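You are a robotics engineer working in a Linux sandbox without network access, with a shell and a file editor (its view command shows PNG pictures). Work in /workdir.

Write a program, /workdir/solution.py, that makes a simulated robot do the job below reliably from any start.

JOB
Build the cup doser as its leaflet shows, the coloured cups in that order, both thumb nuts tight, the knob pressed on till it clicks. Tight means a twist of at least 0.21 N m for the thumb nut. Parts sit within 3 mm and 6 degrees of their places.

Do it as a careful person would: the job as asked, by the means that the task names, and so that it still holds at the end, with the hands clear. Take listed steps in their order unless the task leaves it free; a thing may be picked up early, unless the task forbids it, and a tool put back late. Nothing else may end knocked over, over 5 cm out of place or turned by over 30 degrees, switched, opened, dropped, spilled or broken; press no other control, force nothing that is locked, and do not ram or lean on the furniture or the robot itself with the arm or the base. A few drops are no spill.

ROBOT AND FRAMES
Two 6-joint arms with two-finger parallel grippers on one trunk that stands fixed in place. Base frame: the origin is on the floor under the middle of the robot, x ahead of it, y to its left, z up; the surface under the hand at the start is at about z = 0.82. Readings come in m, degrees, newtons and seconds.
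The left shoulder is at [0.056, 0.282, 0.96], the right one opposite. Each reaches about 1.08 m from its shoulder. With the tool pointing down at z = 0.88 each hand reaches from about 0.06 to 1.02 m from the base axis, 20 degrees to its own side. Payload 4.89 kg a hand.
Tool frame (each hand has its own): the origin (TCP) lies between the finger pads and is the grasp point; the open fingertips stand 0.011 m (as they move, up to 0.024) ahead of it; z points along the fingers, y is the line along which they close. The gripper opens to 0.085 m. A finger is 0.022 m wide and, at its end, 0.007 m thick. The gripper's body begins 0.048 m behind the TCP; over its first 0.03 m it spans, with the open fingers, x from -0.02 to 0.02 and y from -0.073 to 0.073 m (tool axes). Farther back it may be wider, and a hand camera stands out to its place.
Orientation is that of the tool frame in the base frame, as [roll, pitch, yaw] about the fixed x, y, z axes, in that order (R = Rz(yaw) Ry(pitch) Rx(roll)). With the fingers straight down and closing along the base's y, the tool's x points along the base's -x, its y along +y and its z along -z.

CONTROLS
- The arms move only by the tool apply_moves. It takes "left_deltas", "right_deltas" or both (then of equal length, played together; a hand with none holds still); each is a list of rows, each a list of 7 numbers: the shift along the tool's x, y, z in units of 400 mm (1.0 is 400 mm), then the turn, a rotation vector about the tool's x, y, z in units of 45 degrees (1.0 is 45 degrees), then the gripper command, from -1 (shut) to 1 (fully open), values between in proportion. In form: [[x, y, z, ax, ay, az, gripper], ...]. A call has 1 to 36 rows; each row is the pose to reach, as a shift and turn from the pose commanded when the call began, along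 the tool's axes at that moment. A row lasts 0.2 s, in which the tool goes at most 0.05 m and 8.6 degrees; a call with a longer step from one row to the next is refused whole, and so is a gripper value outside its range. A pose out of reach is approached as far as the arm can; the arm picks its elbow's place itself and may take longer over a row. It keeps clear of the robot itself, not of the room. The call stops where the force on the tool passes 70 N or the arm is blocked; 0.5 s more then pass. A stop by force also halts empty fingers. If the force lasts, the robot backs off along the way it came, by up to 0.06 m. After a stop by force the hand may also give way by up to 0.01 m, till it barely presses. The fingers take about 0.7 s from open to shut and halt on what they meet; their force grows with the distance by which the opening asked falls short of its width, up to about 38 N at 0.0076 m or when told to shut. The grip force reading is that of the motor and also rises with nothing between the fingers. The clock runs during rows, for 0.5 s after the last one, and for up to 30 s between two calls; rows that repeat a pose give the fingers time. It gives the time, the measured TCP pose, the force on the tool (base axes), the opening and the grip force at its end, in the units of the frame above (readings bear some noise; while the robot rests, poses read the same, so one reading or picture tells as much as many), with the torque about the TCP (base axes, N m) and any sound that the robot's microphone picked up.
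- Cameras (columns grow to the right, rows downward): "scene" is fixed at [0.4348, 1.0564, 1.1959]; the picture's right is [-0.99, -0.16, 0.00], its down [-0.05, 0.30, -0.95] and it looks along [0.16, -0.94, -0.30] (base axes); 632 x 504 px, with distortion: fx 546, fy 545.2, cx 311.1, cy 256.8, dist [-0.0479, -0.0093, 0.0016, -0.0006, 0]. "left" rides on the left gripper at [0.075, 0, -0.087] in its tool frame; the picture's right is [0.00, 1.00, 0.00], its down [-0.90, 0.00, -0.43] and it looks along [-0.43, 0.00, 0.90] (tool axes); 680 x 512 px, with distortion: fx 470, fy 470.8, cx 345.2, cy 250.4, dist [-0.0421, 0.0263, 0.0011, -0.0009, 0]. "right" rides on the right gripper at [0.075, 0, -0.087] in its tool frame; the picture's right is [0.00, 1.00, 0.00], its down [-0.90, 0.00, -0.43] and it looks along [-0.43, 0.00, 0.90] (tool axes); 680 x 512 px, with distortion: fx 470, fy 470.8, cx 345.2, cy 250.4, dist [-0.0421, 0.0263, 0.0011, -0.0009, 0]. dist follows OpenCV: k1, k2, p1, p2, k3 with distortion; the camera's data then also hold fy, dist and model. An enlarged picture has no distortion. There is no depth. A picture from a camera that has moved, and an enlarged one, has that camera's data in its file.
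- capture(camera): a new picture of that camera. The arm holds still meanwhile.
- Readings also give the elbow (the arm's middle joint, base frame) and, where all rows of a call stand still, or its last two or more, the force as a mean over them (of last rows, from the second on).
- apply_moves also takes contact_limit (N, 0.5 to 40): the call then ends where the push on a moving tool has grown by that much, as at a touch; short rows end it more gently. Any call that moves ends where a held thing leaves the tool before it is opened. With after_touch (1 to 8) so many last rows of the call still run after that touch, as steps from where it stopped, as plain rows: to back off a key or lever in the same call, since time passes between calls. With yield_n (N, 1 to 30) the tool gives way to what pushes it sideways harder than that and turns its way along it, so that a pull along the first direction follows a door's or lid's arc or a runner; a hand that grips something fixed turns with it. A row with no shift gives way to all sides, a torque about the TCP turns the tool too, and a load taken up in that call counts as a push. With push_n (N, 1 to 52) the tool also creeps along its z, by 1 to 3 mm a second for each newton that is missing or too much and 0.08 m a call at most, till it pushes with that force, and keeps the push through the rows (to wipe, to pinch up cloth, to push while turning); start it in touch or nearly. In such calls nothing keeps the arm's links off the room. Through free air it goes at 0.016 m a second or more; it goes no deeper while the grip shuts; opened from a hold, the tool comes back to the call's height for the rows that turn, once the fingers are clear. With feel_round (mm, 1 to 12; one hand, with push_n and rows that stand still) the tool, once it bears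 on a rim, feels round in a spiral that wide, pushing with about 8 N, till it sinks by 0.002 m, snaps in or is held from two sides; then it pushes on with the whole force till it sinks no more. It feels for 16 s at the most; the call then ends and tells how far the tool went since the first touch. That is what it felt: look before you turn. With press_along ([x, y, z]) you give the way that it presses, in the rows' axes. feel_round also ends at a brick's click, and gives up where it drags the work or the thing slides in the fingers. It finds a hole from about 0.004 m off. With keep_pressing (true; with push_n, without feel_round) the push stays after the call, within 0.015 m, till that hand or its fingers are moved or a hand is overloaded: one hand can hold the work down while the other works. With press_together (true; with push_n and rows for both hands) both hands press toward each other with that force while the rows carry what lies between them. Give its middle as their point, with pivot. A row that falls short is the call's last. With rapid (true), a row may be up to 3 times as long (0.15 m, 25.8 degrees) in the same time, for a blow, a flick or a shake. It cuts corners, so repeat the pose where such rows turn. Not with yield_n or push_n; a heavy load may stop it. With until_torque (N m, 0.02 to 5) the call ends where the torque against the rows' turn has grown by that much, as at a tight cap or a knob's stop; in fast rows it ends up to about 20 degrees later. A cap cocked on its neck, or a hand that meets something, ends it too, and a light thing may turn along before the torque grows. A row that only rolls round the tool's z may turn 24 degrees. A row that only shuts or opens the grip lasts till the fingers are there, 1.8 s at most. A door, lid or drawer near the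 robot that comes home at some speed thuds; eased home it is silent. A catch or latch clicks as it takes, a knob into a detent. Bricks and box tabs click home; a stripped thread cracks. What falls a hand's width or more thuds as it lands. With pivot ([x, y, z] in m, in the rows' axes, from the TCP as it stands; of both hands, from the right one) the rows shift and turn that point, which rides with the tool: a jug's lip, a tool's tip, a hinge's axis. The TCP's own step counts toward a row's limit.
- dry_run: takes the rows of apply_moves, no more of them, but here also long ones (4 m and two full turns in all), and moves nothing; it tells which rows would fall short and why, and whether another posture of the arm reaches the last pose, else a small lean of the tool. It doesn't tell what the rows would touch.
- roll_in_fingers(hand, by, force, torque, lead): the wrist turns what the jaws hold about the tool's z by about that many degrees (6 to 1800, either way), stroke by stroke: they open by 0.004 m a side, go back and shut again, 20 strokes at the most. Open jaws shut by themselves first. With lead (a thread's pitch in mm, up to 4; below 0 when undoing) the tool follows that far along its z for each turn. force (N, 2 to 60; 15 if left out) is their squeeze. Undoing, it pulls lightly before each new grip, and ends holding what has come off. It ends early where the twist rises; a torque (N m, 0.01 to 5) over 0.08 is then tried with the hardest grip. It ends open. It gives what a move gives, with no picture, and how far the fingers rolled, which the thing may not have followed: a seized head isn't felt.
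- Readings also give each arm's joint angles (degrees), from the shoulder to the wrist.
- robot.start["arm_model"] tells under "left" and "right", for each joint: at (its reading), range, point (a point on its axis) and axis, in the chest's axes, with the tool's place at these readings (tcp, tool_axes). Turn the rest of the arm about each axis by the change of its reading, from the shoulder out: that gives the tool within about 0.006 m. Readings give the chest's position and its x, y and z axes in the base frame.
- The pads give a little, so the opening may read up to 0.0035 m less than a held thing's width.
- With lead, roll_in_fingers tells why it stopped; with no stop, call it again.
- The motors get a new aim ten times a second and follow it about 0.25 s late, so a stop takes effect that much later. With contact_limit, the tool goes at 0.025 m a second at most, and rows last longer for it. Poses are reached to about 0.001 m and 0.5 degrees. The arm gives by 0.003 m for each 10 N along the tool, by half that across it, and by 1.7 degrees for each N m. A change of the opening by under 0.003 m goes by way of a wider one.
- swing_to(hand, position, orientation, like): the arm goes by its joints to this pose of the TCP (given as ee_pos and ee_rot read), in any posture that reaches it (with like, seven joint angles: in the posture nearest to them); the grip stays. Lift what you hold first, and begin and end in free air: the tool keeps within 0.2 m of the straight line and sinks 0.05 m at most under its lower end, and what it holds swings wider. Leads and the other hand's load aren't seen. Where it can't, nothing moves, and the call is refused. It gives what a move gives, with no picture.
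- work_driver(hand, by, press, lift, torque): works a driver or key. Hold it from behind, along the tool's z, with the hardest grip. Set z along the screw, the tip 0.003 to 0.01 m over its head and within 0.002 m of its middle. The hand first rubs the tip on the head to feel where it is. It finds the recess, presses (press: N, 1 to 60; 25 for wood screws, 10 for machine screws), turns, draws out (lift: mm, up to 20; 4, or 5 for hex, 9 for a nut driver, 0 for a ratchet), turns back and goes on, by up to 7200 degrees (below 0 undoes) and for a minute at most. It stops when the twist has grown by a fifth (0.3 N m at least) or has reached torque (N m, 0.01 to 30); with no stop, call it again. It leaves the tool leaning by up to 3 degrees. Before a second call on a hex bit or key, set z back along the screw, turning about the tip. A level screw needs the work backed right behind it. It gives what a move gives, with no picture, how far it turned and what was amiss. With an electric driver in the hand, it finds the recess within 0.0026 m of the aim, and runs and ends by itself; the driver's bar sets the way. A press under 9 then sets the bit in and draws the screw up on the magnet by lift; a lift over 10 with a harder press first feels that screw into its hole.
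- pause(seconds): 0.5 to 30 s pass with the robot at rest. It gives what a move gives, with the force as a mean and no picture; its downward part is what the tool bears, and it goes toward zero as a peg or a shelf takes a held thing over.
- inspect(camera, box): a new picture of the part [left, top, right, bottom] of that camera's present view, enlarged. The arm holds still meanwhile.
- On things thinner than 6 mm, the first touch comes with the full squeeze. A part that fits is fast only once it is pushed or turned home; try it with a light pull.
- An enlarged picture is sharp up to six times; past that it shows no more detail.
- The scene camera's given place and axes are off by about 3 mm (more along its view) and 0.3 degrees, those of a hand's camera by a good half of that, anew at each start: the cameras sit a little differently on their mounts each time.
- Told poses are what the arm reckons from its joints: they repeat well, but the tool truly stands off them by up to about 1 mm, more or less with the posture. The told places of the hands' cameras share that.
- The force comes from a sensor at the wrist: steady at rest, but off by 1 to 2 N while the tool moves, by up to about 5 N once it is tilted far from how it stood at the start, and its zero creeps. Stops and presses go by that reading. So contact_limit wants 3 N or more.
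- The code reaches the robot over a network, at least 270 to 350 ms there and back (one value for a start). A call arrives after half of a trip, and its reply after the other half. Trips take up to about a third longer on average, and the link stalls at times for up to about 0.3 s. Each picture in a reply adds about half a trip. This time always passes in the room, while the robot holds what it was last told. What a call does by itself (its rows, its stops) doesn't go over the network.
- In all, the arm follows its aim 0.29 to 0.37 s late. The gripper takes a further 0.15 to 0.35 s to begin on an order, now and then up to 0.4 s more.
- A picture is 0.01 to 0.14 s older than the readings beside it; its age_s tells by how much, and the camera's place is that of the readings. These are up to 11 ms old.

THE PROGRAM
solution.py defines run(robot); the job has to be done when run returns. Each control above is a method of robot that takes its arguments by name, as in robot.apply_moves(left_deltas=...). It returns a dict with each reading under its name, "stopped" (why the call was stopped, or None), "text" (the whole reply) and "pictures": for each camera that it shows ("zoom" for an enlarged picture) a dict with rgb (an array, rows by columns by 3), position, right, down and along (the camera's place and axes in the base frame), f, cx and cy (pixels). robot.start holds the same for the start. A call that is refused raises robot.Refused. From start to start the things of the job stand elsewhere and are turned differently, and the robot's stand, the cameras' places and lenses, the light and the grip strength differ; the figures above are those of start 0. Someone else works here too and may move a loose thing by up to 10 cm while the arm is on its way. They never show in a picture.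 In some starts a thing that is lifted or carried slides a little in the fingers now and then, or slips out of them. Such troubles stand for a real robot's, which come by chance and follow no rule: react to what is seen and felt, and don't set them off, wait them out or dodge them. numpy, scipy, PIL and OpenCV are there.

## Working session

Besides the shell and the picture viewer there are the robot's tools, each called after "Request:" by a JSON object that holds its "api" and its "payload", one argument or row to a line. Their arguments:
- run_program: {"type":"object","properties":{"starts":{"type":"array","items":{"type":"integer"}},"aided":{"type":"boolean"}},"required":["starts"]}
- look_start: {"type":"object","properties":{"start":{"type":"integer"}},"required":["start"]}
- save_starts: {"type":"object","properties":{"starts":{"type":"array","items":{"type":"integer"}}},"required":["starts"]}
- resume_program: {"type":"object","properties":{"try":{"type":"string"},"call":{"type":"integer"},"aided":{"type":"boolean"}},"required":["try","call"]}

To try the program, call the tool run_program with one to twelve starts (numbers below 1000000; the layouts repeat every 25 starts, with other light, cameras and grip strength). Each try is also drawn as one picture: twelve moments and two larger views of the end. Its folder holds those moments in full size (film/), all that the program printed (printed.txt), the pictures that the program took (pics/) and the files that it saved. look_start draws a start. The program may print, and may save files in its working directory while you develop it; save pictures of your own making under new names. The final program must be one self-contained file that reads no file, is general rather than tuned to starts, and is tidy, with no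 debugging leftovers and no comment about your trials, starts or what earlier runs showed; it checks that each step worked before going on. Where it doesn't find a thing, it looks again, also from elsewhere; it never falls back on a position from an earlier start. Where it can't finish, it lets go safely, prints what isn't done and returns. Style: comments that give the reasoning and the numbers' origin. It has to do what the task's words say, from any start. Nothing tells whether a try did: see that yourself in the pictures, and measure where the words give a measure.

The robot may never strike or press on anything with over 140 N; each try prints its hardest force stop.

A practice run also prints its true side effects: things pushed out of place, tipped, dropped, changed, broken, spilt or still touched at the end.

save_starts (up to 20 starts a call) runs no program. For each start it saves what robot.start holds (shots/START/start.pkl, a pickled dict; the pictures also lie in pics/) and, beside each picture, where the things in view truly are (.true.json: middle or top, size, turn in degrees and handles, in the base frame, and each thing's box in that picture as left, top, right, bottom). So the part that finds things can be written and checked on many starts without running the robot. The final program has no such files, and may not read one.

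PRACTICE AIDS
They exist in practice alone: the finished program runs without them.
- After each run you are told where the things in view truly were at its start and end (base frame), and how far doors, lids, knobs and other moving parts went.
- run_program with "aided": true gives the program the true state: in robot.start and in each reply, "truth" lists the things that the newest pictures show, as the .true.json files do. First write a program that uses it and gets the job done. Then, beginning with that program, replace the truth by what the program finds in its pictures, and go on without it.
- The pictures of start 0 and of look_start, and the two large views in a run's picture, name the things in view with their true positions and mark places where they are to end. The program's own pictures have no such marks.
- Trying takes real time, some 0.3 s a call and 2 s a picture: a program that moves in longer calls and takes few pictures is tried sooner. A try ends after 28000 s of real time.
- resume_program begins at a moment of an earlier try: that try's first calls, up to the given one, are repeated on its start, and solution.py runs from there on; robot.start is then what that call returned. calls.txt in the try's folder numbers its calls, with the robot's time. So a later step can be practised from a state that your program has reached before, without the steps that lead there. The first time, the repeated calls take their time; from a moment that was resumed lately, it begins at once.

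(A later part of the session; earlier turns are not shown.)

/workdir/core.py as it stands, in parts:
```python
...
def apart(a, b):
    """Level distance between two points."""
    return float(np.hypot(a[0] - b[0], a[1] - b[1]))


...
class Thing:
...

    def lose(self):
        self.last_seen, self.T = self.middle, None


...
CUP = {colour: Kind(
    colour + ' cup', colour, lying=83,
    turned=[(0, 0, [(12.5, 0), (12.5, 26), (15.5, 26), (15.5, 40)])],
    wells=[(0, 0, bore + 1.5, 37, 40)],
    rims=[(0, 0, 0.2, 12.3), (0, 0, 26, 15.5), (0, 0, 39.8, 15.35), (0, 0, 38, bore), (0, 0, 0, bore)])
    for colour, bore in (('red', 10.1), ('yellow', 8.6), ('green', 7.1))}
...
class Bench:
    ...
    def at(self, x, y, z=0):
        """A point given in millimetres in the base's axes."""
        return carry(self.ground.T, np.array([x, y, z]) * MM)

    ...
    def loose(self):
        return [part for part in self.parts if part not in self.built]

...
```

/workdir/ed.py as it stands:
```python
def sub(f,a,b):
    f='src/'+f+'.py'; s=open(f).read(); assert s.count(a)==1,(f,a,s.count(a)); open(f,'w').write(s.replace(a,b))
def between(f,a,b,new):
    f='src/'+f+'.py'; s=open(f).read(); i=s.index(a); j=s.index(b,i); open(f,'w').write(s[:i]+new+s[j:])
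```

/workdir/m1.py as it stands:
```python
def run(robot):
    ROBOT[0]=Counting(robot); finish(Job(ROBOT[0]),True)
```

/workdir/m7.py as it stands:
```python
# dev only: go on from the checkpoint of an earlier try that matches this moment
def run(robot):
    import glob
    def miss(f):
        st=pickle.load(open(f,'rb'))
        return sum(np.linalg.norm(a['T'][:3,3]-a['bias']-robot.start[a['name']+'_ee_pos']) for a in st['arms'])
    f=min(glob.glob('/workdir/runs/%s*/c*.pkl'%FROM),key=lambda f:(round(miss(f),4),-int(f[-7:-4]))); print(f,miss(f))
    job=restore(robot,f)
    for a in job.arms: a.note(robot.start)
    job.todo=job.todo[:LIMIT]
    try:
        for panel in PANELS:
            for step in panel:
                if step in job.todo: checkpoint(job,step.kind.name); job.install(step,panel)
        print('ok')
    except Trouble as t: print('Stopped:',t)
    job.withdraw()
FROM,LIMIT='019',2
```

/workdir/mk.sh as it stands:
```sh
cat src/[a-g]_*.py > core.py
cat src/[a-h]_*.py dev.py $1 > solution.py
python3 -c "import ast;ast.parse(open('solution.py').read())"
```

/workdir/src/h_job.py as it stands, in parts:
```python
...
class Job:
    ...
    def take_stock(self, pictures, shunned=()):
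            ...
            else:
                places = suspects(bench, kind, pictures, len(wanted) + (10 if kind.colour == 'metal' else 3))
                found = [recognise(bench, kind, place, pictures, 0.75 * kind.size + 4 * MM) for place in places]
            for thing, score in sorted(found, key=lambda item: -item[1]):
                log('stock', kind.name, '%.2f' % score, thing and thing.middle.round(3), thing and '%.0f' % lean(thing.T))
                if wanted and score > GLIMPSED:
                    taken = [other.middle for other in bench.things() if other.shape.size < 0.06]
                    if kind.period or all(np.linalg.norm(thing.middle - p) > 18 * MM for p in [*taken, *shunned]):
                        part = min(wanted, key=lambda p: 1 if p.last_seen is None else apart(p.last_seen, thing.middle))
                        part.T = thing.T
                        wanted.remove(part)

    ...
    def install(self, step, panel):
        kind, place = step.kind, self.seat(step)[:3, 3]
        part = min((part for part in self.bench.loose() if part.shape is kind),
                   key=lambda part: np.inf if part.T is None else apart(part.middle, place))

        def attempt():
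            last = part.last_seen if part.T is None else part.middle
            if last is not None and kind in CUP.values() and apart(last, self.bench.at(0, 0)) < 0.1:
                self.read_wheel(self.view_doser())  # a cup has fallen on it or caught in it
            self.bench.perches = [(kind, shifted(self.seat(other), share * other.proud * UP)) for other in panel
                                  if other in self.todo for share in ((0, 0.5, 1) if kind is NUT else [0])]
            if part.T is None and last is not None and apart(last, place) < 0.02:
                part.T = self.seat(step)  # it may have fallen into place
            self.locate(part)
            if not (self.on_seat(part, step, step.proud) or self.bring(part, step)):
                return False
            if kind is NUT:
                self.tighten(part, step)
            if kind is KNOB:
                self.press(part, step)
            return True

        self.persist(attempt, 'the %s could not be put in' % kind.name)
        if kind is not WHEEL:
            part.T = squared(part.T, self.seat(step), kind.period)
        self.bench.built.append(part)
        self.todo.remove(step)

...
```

```bash
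cd /workdir && head -32 runs/023_start84/log.txt | cut -c1-170
```

```text
[360] ===== bridge t=0 cpu=1
[365] close bridge score 0.81 lean 0 [0.8232 0.1442 0.8475]
[365] plan left tilt 0 cost 9.4 [-90.  -0.   0.] [-90.   0.  -0.]
[367] hover share 0.95 [ 0.4 -0.5  0.2]
[370] grip gap 0.0 of 42.0 miss [-0.3 -0.3  1.8] [-1.4 -0.5  3.9] 26.1
[370] ## Trying again: the fingers did not close on the bridge as they should
[371] STOP stopped in row 3 (left hand): the held thing left the tool; the commanded pose is now the measured one
[375] close bridge score 0.14 lean 0 [0.8233 0.1443 0.8473]
[381] stock bridge 0.86 [0.834 0.144 0.848] 1
[385] close bridge score 0.82 lean 0 [0.8336 0.1438 0.8475]
[385] plan left tilt 0 cost 6.5 [90.  0. -0.] [90. -0.  0.]
[387] hover share 0.90 [0.2 0.1 0.2]
[390] grip gap 41.9 of 42.0 miss [-0.3  0.1 -0.6] [-1.3  0.4  1.6] 35.3
[393] in hand share 0.92 [-0.  -0.2 -0.1] [-0.   0.1  0. ]
[393] base [ 0.18 -0.02  0.05] 0.53 38
[397] lowered None [ 0.  -0.4  0.3] [0.5 1.2 2.3] 
[398] check bridge share 0.90 [ 0.2 -0.2  0.2] lean 0.2
[401] check bridge share 0.90 [-0.2 -0.2 -0.1] lean 0.1
[401] ===== thumb nut t=953 cpu=4
[405] close thumb nut score 0.78 lean 1 [ 0.893  -0.0563  0.8299]
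[405] plan left tilt -20 cost 7.2 [ -3. -20.  -1.] [  0. -20.   0.]
[407] hover share 0.80 [-0.   0.1 -0.1]
[410] grip gap 30.1 of 29.4 miss [-0.5  0.   0.2] [-0.7 -0.7  0.2] 35.9
[413] in hand share 0.69 [-0.2 -0.8 -0.5] [-0.1 -2.9 -0.1]
[413] base [ 0.51 -0.18  0.27] 0.47 103
[417] lowered touch [-0.  -0.1  8.3] [ 1.2  0.5 -0.2] 
[418] check thumb nut share 0.86 [ 1.  -0.2  7.7] lean 0.8
[421] check thumb nut share 0.85 [ 0.7 -0.2  7.7] lean 0.3
[427] roll 1050.0 None [ 0.2  0.4 -0.3] -146.5
[432] roll 1050.0 None [-0.7  0.3 -0.4] -146.5
[437] roll 38.0 the twist at the wrist rose to the torque asked for [-0.1  0.1 -0.2] 4.3
[439] check thumb nut share 0.89 [ 1.  -0.2  0.2] lean 0.4
```

Request:
{"api": "resume_program", "payload": {
  "try": "019_start93",
  "call": 240,
  "aided": true
}}

```text
start 93: the program ran to its end; ended at 701 s after 50 calls; force stops 0; side effects: none; picture: runs/024_start93/film.png
truly, at the start (base frame, m): brass collar middle [0.709, 0.487, 0.839], turned 172.0 degrees; cup wheel middle [0.796, 0.315, 0.845], turned -90.0 degrees; green dose cup middle [0.921, -0.176, 0.84], turned 100.0 degrees; yellow dose cup middle [0.81, -0.432, 0.84], turned 173.0 degrees; red dose cup middle [0.717, -0.218, 0.85], turned -150.0 degrees; green dose cup middle [0.645, -0.112, 0.85], turned -91.0 degrees; yellow dose cup middle [0.947, -0.29, 0.84], turned -11.0 degrees; red dose cup middle [0.712, -0.381, 0.84], turned -155.0 degrees; blue bridge middle [0.846, 0.09, 0.846], turned -90.0 degrees; feed throat middle [0.788, -0.249, 0.862], turned 169.0 degrees; black spacer middle [0.704, 0.427, 0.855], turned 99.0 degrees; black spacer middle [0.902, 0.171, 0.846], turned 19.0 degrees; thumb nut middle [0.855, -0.148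, 0.838], turned -32.0 degrees; thumb nut middle [0.742, -0.316, 0.838], turned 6.0 degrees; spindle knob middle [0.913, 0.392, 0.831], turned 43.0 degrees; doser base middle [0.72, 0.09, 0.875], turned -90.0 degrees
truly, at the end (base frame, m): cup wheel middle [0.72, 0.09, 0.879], turned -90.0 degrees; green dose cup middle [0.921, -0.176, 0.84], turned 100.0 degrees; yellow dose cup middle [0.81, -0.432, 0.84], turned 173.0 degrees; red dose cup middle [0.762, 0.113, 0.866], turned -154.0 degrees; green dose cup middle [0.645, -0.112, 0.85], turned -91.0 degrees; yellow dose cup middle [0.947, -0.29, 0.84], turned -11.0 degrees; red dose cup middle [0.712, -0.381, 0.84], turned -155.0 degrees; blue bridge middle [0.846, 0.09, 0.846], turned -90.0 degrees; feed throat middle [0.788, -0.249, 0.862], turned 169.0 degrees; black spacer middle [0.704, 0.427, 0.855], turned 99.0 degrees; black spacer middle [0.902, 0.171, 0.846], turned 19.0 degrees; thumb nut middle [0.855, -0.148, 0.838], turned -32.0 degrees; thumb nut middle [0.742, -0.316, 0.838], turned 6.0 degrees; spindle knob middle [0.913, 0.392, 0.831], turned 43.0 degrees
truly, parts that move: reset button slides from 0 (shut) to 4 (open) mm: -0 at the start, -0 to -0 on the way, -0 at the end; gauge plunger slides from 0 (shut) to 45 (open) mm: -0 at the start, -0 to -0 on the way, -0 at the end
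/workdir/runs/019_start93/c240.pkl 0.0005552692767856835
[288] ok
```

Request:
{"api": "resume_program", "payload": {
  "try": "019_start79",
  "call": 300,
  "aided": true
}}

```text
start 79: the program ran to its end; ended at 763 s after 42 calls; force stops 0; side effects: none; picture: runs/025_start79/film.png
truly, at the start (base frame, m): brass collar middle [0.674, 0.367, 0.839], turned -10.0 degrees; cup wheel middle [0.746, 0.215, 0.845], turned -90.0 degrees; green dose cup middle [0.671, -0.461, 0.84], turned 155.0 degrees; yellow dose cup middle [0.6, -0.426, 0.85], turned -32.0 degrees; red dose cup middle [0.825, -0.166, 0.85], turned -43.0 degrees; green dose cup middle [0.853, -0.252, 0.84], turned -123.0 degrees; yellow dose cup middle [0.728, -0.502, 0.84], turned -30.0 degrees; red dose cup middle [0.795, -0.248, 0.85], turned -19.0 degrees; blue bridge middle [0.796, -0.01, 0.846], turned -90.0 degrees; feed throat middle [0.763, -0.337, 0.862], turned 139.0 degrees; black spacer middle [0.646, 0.431, 0.846], turned -51.0 degrees; black spacer middle [0.604, 0.301, 0.855], turned 79.0 degrees; thumb nut middle [0.842, -0.424, 0.828], turned -179.0 degrees; thumb nut middle [0.855, -0.351, 0.828], turned -104.0 degrees; spindle knob middle [0.613, 0.38, 0.841], turned -169.0 degrees; doser base middle [0.67, -0.01, 0.875], turned -90.0 degrees
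truly, at the end (base frame, m): brass collar middle [0.67, -0.01, 0.855], turned -9.0 degrees; cup wheel middle [0.67, -0.01, 0.879], turned -94.0 degrees; green dose cup middle [0.673, 0.038, 0.866], turned 107.0 degrees; yellow dose cup middle [0.63, 0.017, 0.866], turned -37.0 degrees; red dose cup middle [0.714, 0.012, 0.866], turned 2.0 degrees; green dose cup middle [0.693, -0.024, 0.886], turned 161.0 degrees; yellow dose cup middle [0.728, -0.502, 0.84], turned -30.0 degrees; red dose cup middle [0.795, -0.248, 0.85], turned -19.0 degrees; blue bridge middle [0.796, -0.01, 0.846], turned -90.0 degrees; feed throat middle [0.763, -0.337, 0.862], turned 139.0 degrees; black spacer middle [0.646, 0.431, 0.846], turned -51.0 degrees; black spacer middle [0.604, 0.301, 0.855], turned 78.0 degrees; thumb nut middle [0.842, -0.424, 0.828], turned -179.0 degrees; thumb nut middle [0.855, -0.351, 0.828], turned -104.0 degrees; spindle knob middle [0.613, 0.38, 0.841], turned -169.0 degrees
truly, parts that move: reset button slides from 0 (shut) to 4 (open) mm: -0 at the start, -0 to -0 on the way, -0 at the end; gauge plunger slides from 0 (shut) to 45 (open) mm: -0 at the start, -0 to -0 on the way, -0 at the end
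/workdir/runs/019_start79/c300.pkl 0.00046855577202829487
[340] ok
```

```bash
cd /workdir && head -24 runs/025_start79/log.txt | cut -c1-150
```

```text
[300] ===== green cup t=0 cpu=1
[305] close green cup score 0.88 lean 1 [ 0.6698 -0.4604  0.8406]
[305] plan right tilt 0 cost 4.0 [ 4. -0. -1.] [-43.  -0.   0.]
[307] hover share 0.86 [ 0.2 -0.2 -0.1]
[310] grip gap 30.4 of 31.0 miss [ 0.1 -0.4  0.7] [0.3 0.5 0.6] 22.8
[313] in hand share 0.78 [-0.4 -1.  -0.9] [-0.   0.8  0. ]
[313] wheel [ 0.58 -0.04 18.73] askew -3.62 share 0.74
[317] lowered None [0.5 0.6 1.2] [0.1 0.9 6. ] 
[318] wheel [ 0.74  0.44 19.5 ] askew -3.96 share 0.74
[318] check green cup share 0.89 [ 0.4 -0.4  0.1] lean 0.9
[321] wheel [ 0.85  0.32 19.13] askew -3.96 share 0.72
[321] check green cup share 0.94 [ 0.2 -0.2  0.3] lean 0.9
[321] ===== yellow cup t=711 cpu=5
[325] close yellow cup score 0.92 lean 0 [ 0.5989 -0.4252  0.8503]
[325] plan right tilt 0 cost 3.7 [ 1. -0. -0.] [-4. -0.  0.]
[327] hover share 0.88 [ 0.2 -0.2  0. ]
[330] grip gap 29.9 of 31.0 miss [ 0.1 -0.1 -0.1] [-0.1 -0.3  1. ] 22.8
[333] in hand share 0.82 [-0.3 -0.4 -0.7] [-0.3  0.9  0.3]
[333] wheel [ 0.54  0.37 19.32] askew -3.89 share 0.71
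[336] lowered None [0.2 0.3 0.5] [ 0.2 -1.1  5.8] 
[337] wheel [ 0.34  0.57 19.38] askew -4.22 share 0.89
[337] check yellow cup share 0.87 [ 0.4 -0.4 -0.4] lean 0.9
[340] wheel [ 0.45  0.41 19.38] askew -3.84 share 0.83
[340] check yellow cup share 0.97 [ 0.1 -0.2 -0. ] lean 0.6
```

```bash
cd /workdir && cat > /tmp/e7.py <<'E'
from ed import *
sub('b_shapes',"""    def lose(self):
""","""    def distance_to(self, point):
        \"\"\"Its level distance from a point, by where it was last seen.\"\"\"
        place = self.last_seen if self.T is None else self.middle
        return np.inf if place is None else apart(place, point)

    def lose(self):
""")
sub('h_job',"""        part = min((part for part in self.bench.loose() if part.shape is kind),
                   key=lambda part: np.inf if part.T is None else apart(part.middle, place))
""","""        part = min((part for part in self.bench.loose() if part.shape is kind), key=lambda p: p.distance_to(place))
""")
sub('h_job',"""            last = part.last_seen if part.T is None else part.middle
            if last is not None and kind in CUP.values() and apart(last, self.bench.at(0, 0)) < 0.1:
""","""            if kind in CUP.values() and part.distance_to(self.bench.at(0, 0)) < 0.1:
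""")
sub('h_job',"if part.T is None and last is not None and apart(last, place) < 0.02:","if part.T is None and part.distance_to(place) < 0.02:")
sub('h_job',"part = min(wanted, key=lambda p: 1 if p.last_seen is None else apart(p.last_seen, thing.middle))","part = min(wanted, key=lambda p: p.distance_to(thing.middle))")
E
PYTHONPATH=. python3 /tmp/e7.py && sh mk.sh m7.py
```

```text
(no output)
```

Request:
{"api": "resume_program", "payload": {
  "try": "019_start79",
  "call": 300,
  "aided": true
}}

```text
start 79: the program ran to its end; ended at 820 s after 53 calls; force stops 0; side effects: none; picture: runs/026_start79/film.png
truly, at the start (base frame, m): brass collar middle [0.674, 0.367, 0.839], turned -10.0 degrees; cup wheel middle [0.746, 0.215, 0.845], turned -90.0 degrees; green dose cup middle [0.671, -0.461, 0.84], turned 155.0 degrees; yellow dose cup middle [0.6, -0.426, 0.85], turned -32.0 degrees; red dose cup middle [0.825, -0.166, 0.85], turned -43.0 degrees; green dose cup middle [0.853, -0.252, 0.84], turned -123.0 degrees; yellow dose cup middle [0.728, -0.502, 0.84], turned -30.0 degrees; red dose cup middle [0.795, -0.248, 0.85], turned -19.0 degrees; blue bridge middle [0.796, -0.01, 0.846], turned -90.0 degrees; feed throat middle [0.763, -0.337, 0.862], turned 139.0 degrees; black spacer middle [0.646, 0.431, 0.846], turned -51.0 degrees; black spacer middle [0.604, 0.301, 0.855], turned 79.0 degrees; thumb nut middle [0.842, -0.424, 0.828], turned -179.0 degrees; thumb nut middle [0.855, -0.351, 0.828], turned -104.0 degrees; spindle knob middle [0.613, 0.38, 0.841], turned -169.0 degrees; doser base middle [0.67, -0.01, 0.875], turned -90.0 degrees
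truly, at the end (base frame, m): cup wheel middle [0.67, -0.01, 0.879], turned -94.0 degrees; green dose cup middle [0.671, -0.461, 0.84], turned 155.0 degrees; yellow dose cup middle [0.63, 0.017, 0.866], turned -38.0 degrees; red dose cup middle [0.713, 0.011, 0.866], turned 2.0 degrees; green dose cup middle [0.674, 0.038, 0.866], turned 169.0 degrees; yellow dose cup middle [0.728, -0.502, 0.84], turned -30.0 degrees; red dose cup middle [0.795, -0.248, 0.85], turned -19.0 degrees; blue bridge middle [0.796, -0.01, 0.846], turned -90.0 degrees; feed throat middle [0.763, -0.337, 0.862], turned 139.0 degrees; black spacer middle [0.646, 0.431, 0.846], turned -51.0 degrees; black spacer middle [0.604, 0.301, 0.855], turned 78.0 degrees; thumb nut middle [0.842, -0.424, 0.828], turned -179.0 degrees; thumb nut middle [0.855, -0.351, 0.828], turned -104.0 degrees; spindle knob middle [0.613, 0.38, 0.841], turned -169.0 degrees
truly, parts that move: gauge plunger slides from 0 (shut) to 45 (open) mm: -0 at the start, -0 to -0 on the way, -0 at the end
/workdir/runs/019_start79/c300.pkl 0.0009371115440565357
[351] ok
```

```bash
cd /workdir && head -24 runs/026_start79/log.txt | cut -c1-150
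```

```text
[300] ===== green cup t=0 cpu=0
[305] wheel [ 0.3   0.06 18.01] askew -3.66 share 0.74
[311] stock green cup 0.68 [ 0.694 -0.006  0.904] 21
[311] stock green cup 0.23 [0.697 0.    0.905] 58
[311] stock green cup 0.00 [ 0.668 -0.057  0.891] 176
[315] close green cup score 0.79 lean 21 [ 0.6944 -0.0061  0.9036]
[315] plan right tilt 0 cost 5.4 [ -5. -14.  17.] [-43.  -0.   0.]
[317] hover share 0.86 [-0.4 -0.3  0. ]
[320] grip gap 29.9 of 31.0 miss [ 0.3  0.2 -0.1] [-0.4 -0.8  0.2] 22.4
[323] in hand share 0.77 [-0.2 -0.9 -0.5] [ 0.1  0.9 -0. ]
[323] wheel [ 0.41  0.09 18.51] askew -3.56 share 0.80
[327] lowered None [0.5 0.6 1.6] [-0.6 -0.5  6.2] 
[328] wheel [ 0.78  0.38 19.57] askew -3.58 share 0.84
[328] check green cup share 0.86 [ 0.6 -0.5  0.1] lean 1.5
[331] wheel [ 0.77  0.16 18.96] askew -3.83 share 0.87
[331] check green cup share 0.88 [ 0.5 -0.2  0.5] lean 0.8
[331] ===== yellow cup t=765 cpu=40
[335] close yellow cup score 0.92 lean 0 [ 0.5987 -0.4252  0.8505]
[335] plan right tilt 0 cost 3.7 [ 3. -0. -0.] [-4. -0.  0.]
[337] hover share 0.90 [ 0.3 -0.3  0. ]
[340] grip gap 29.6 of 31.0 miss [ 0.2 -0.1 -0. ] [-0.2 -1.1  0.2] 22.6
[343] in hand share 0.81 [-0.2 -0.9 -0.5] [-0.1  0.6  0.1]
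[343] wheel [ 0.48  0.09 19.36] askew -3.59 share 0.86
[347] lowered None [0.9 0.2 0.6] [-1.2 -0.9  6. ] 
```

```bash
cd /workdir && cp -r src src_v5 && sh mk.sh m1.py
```

```text
(no output)
```

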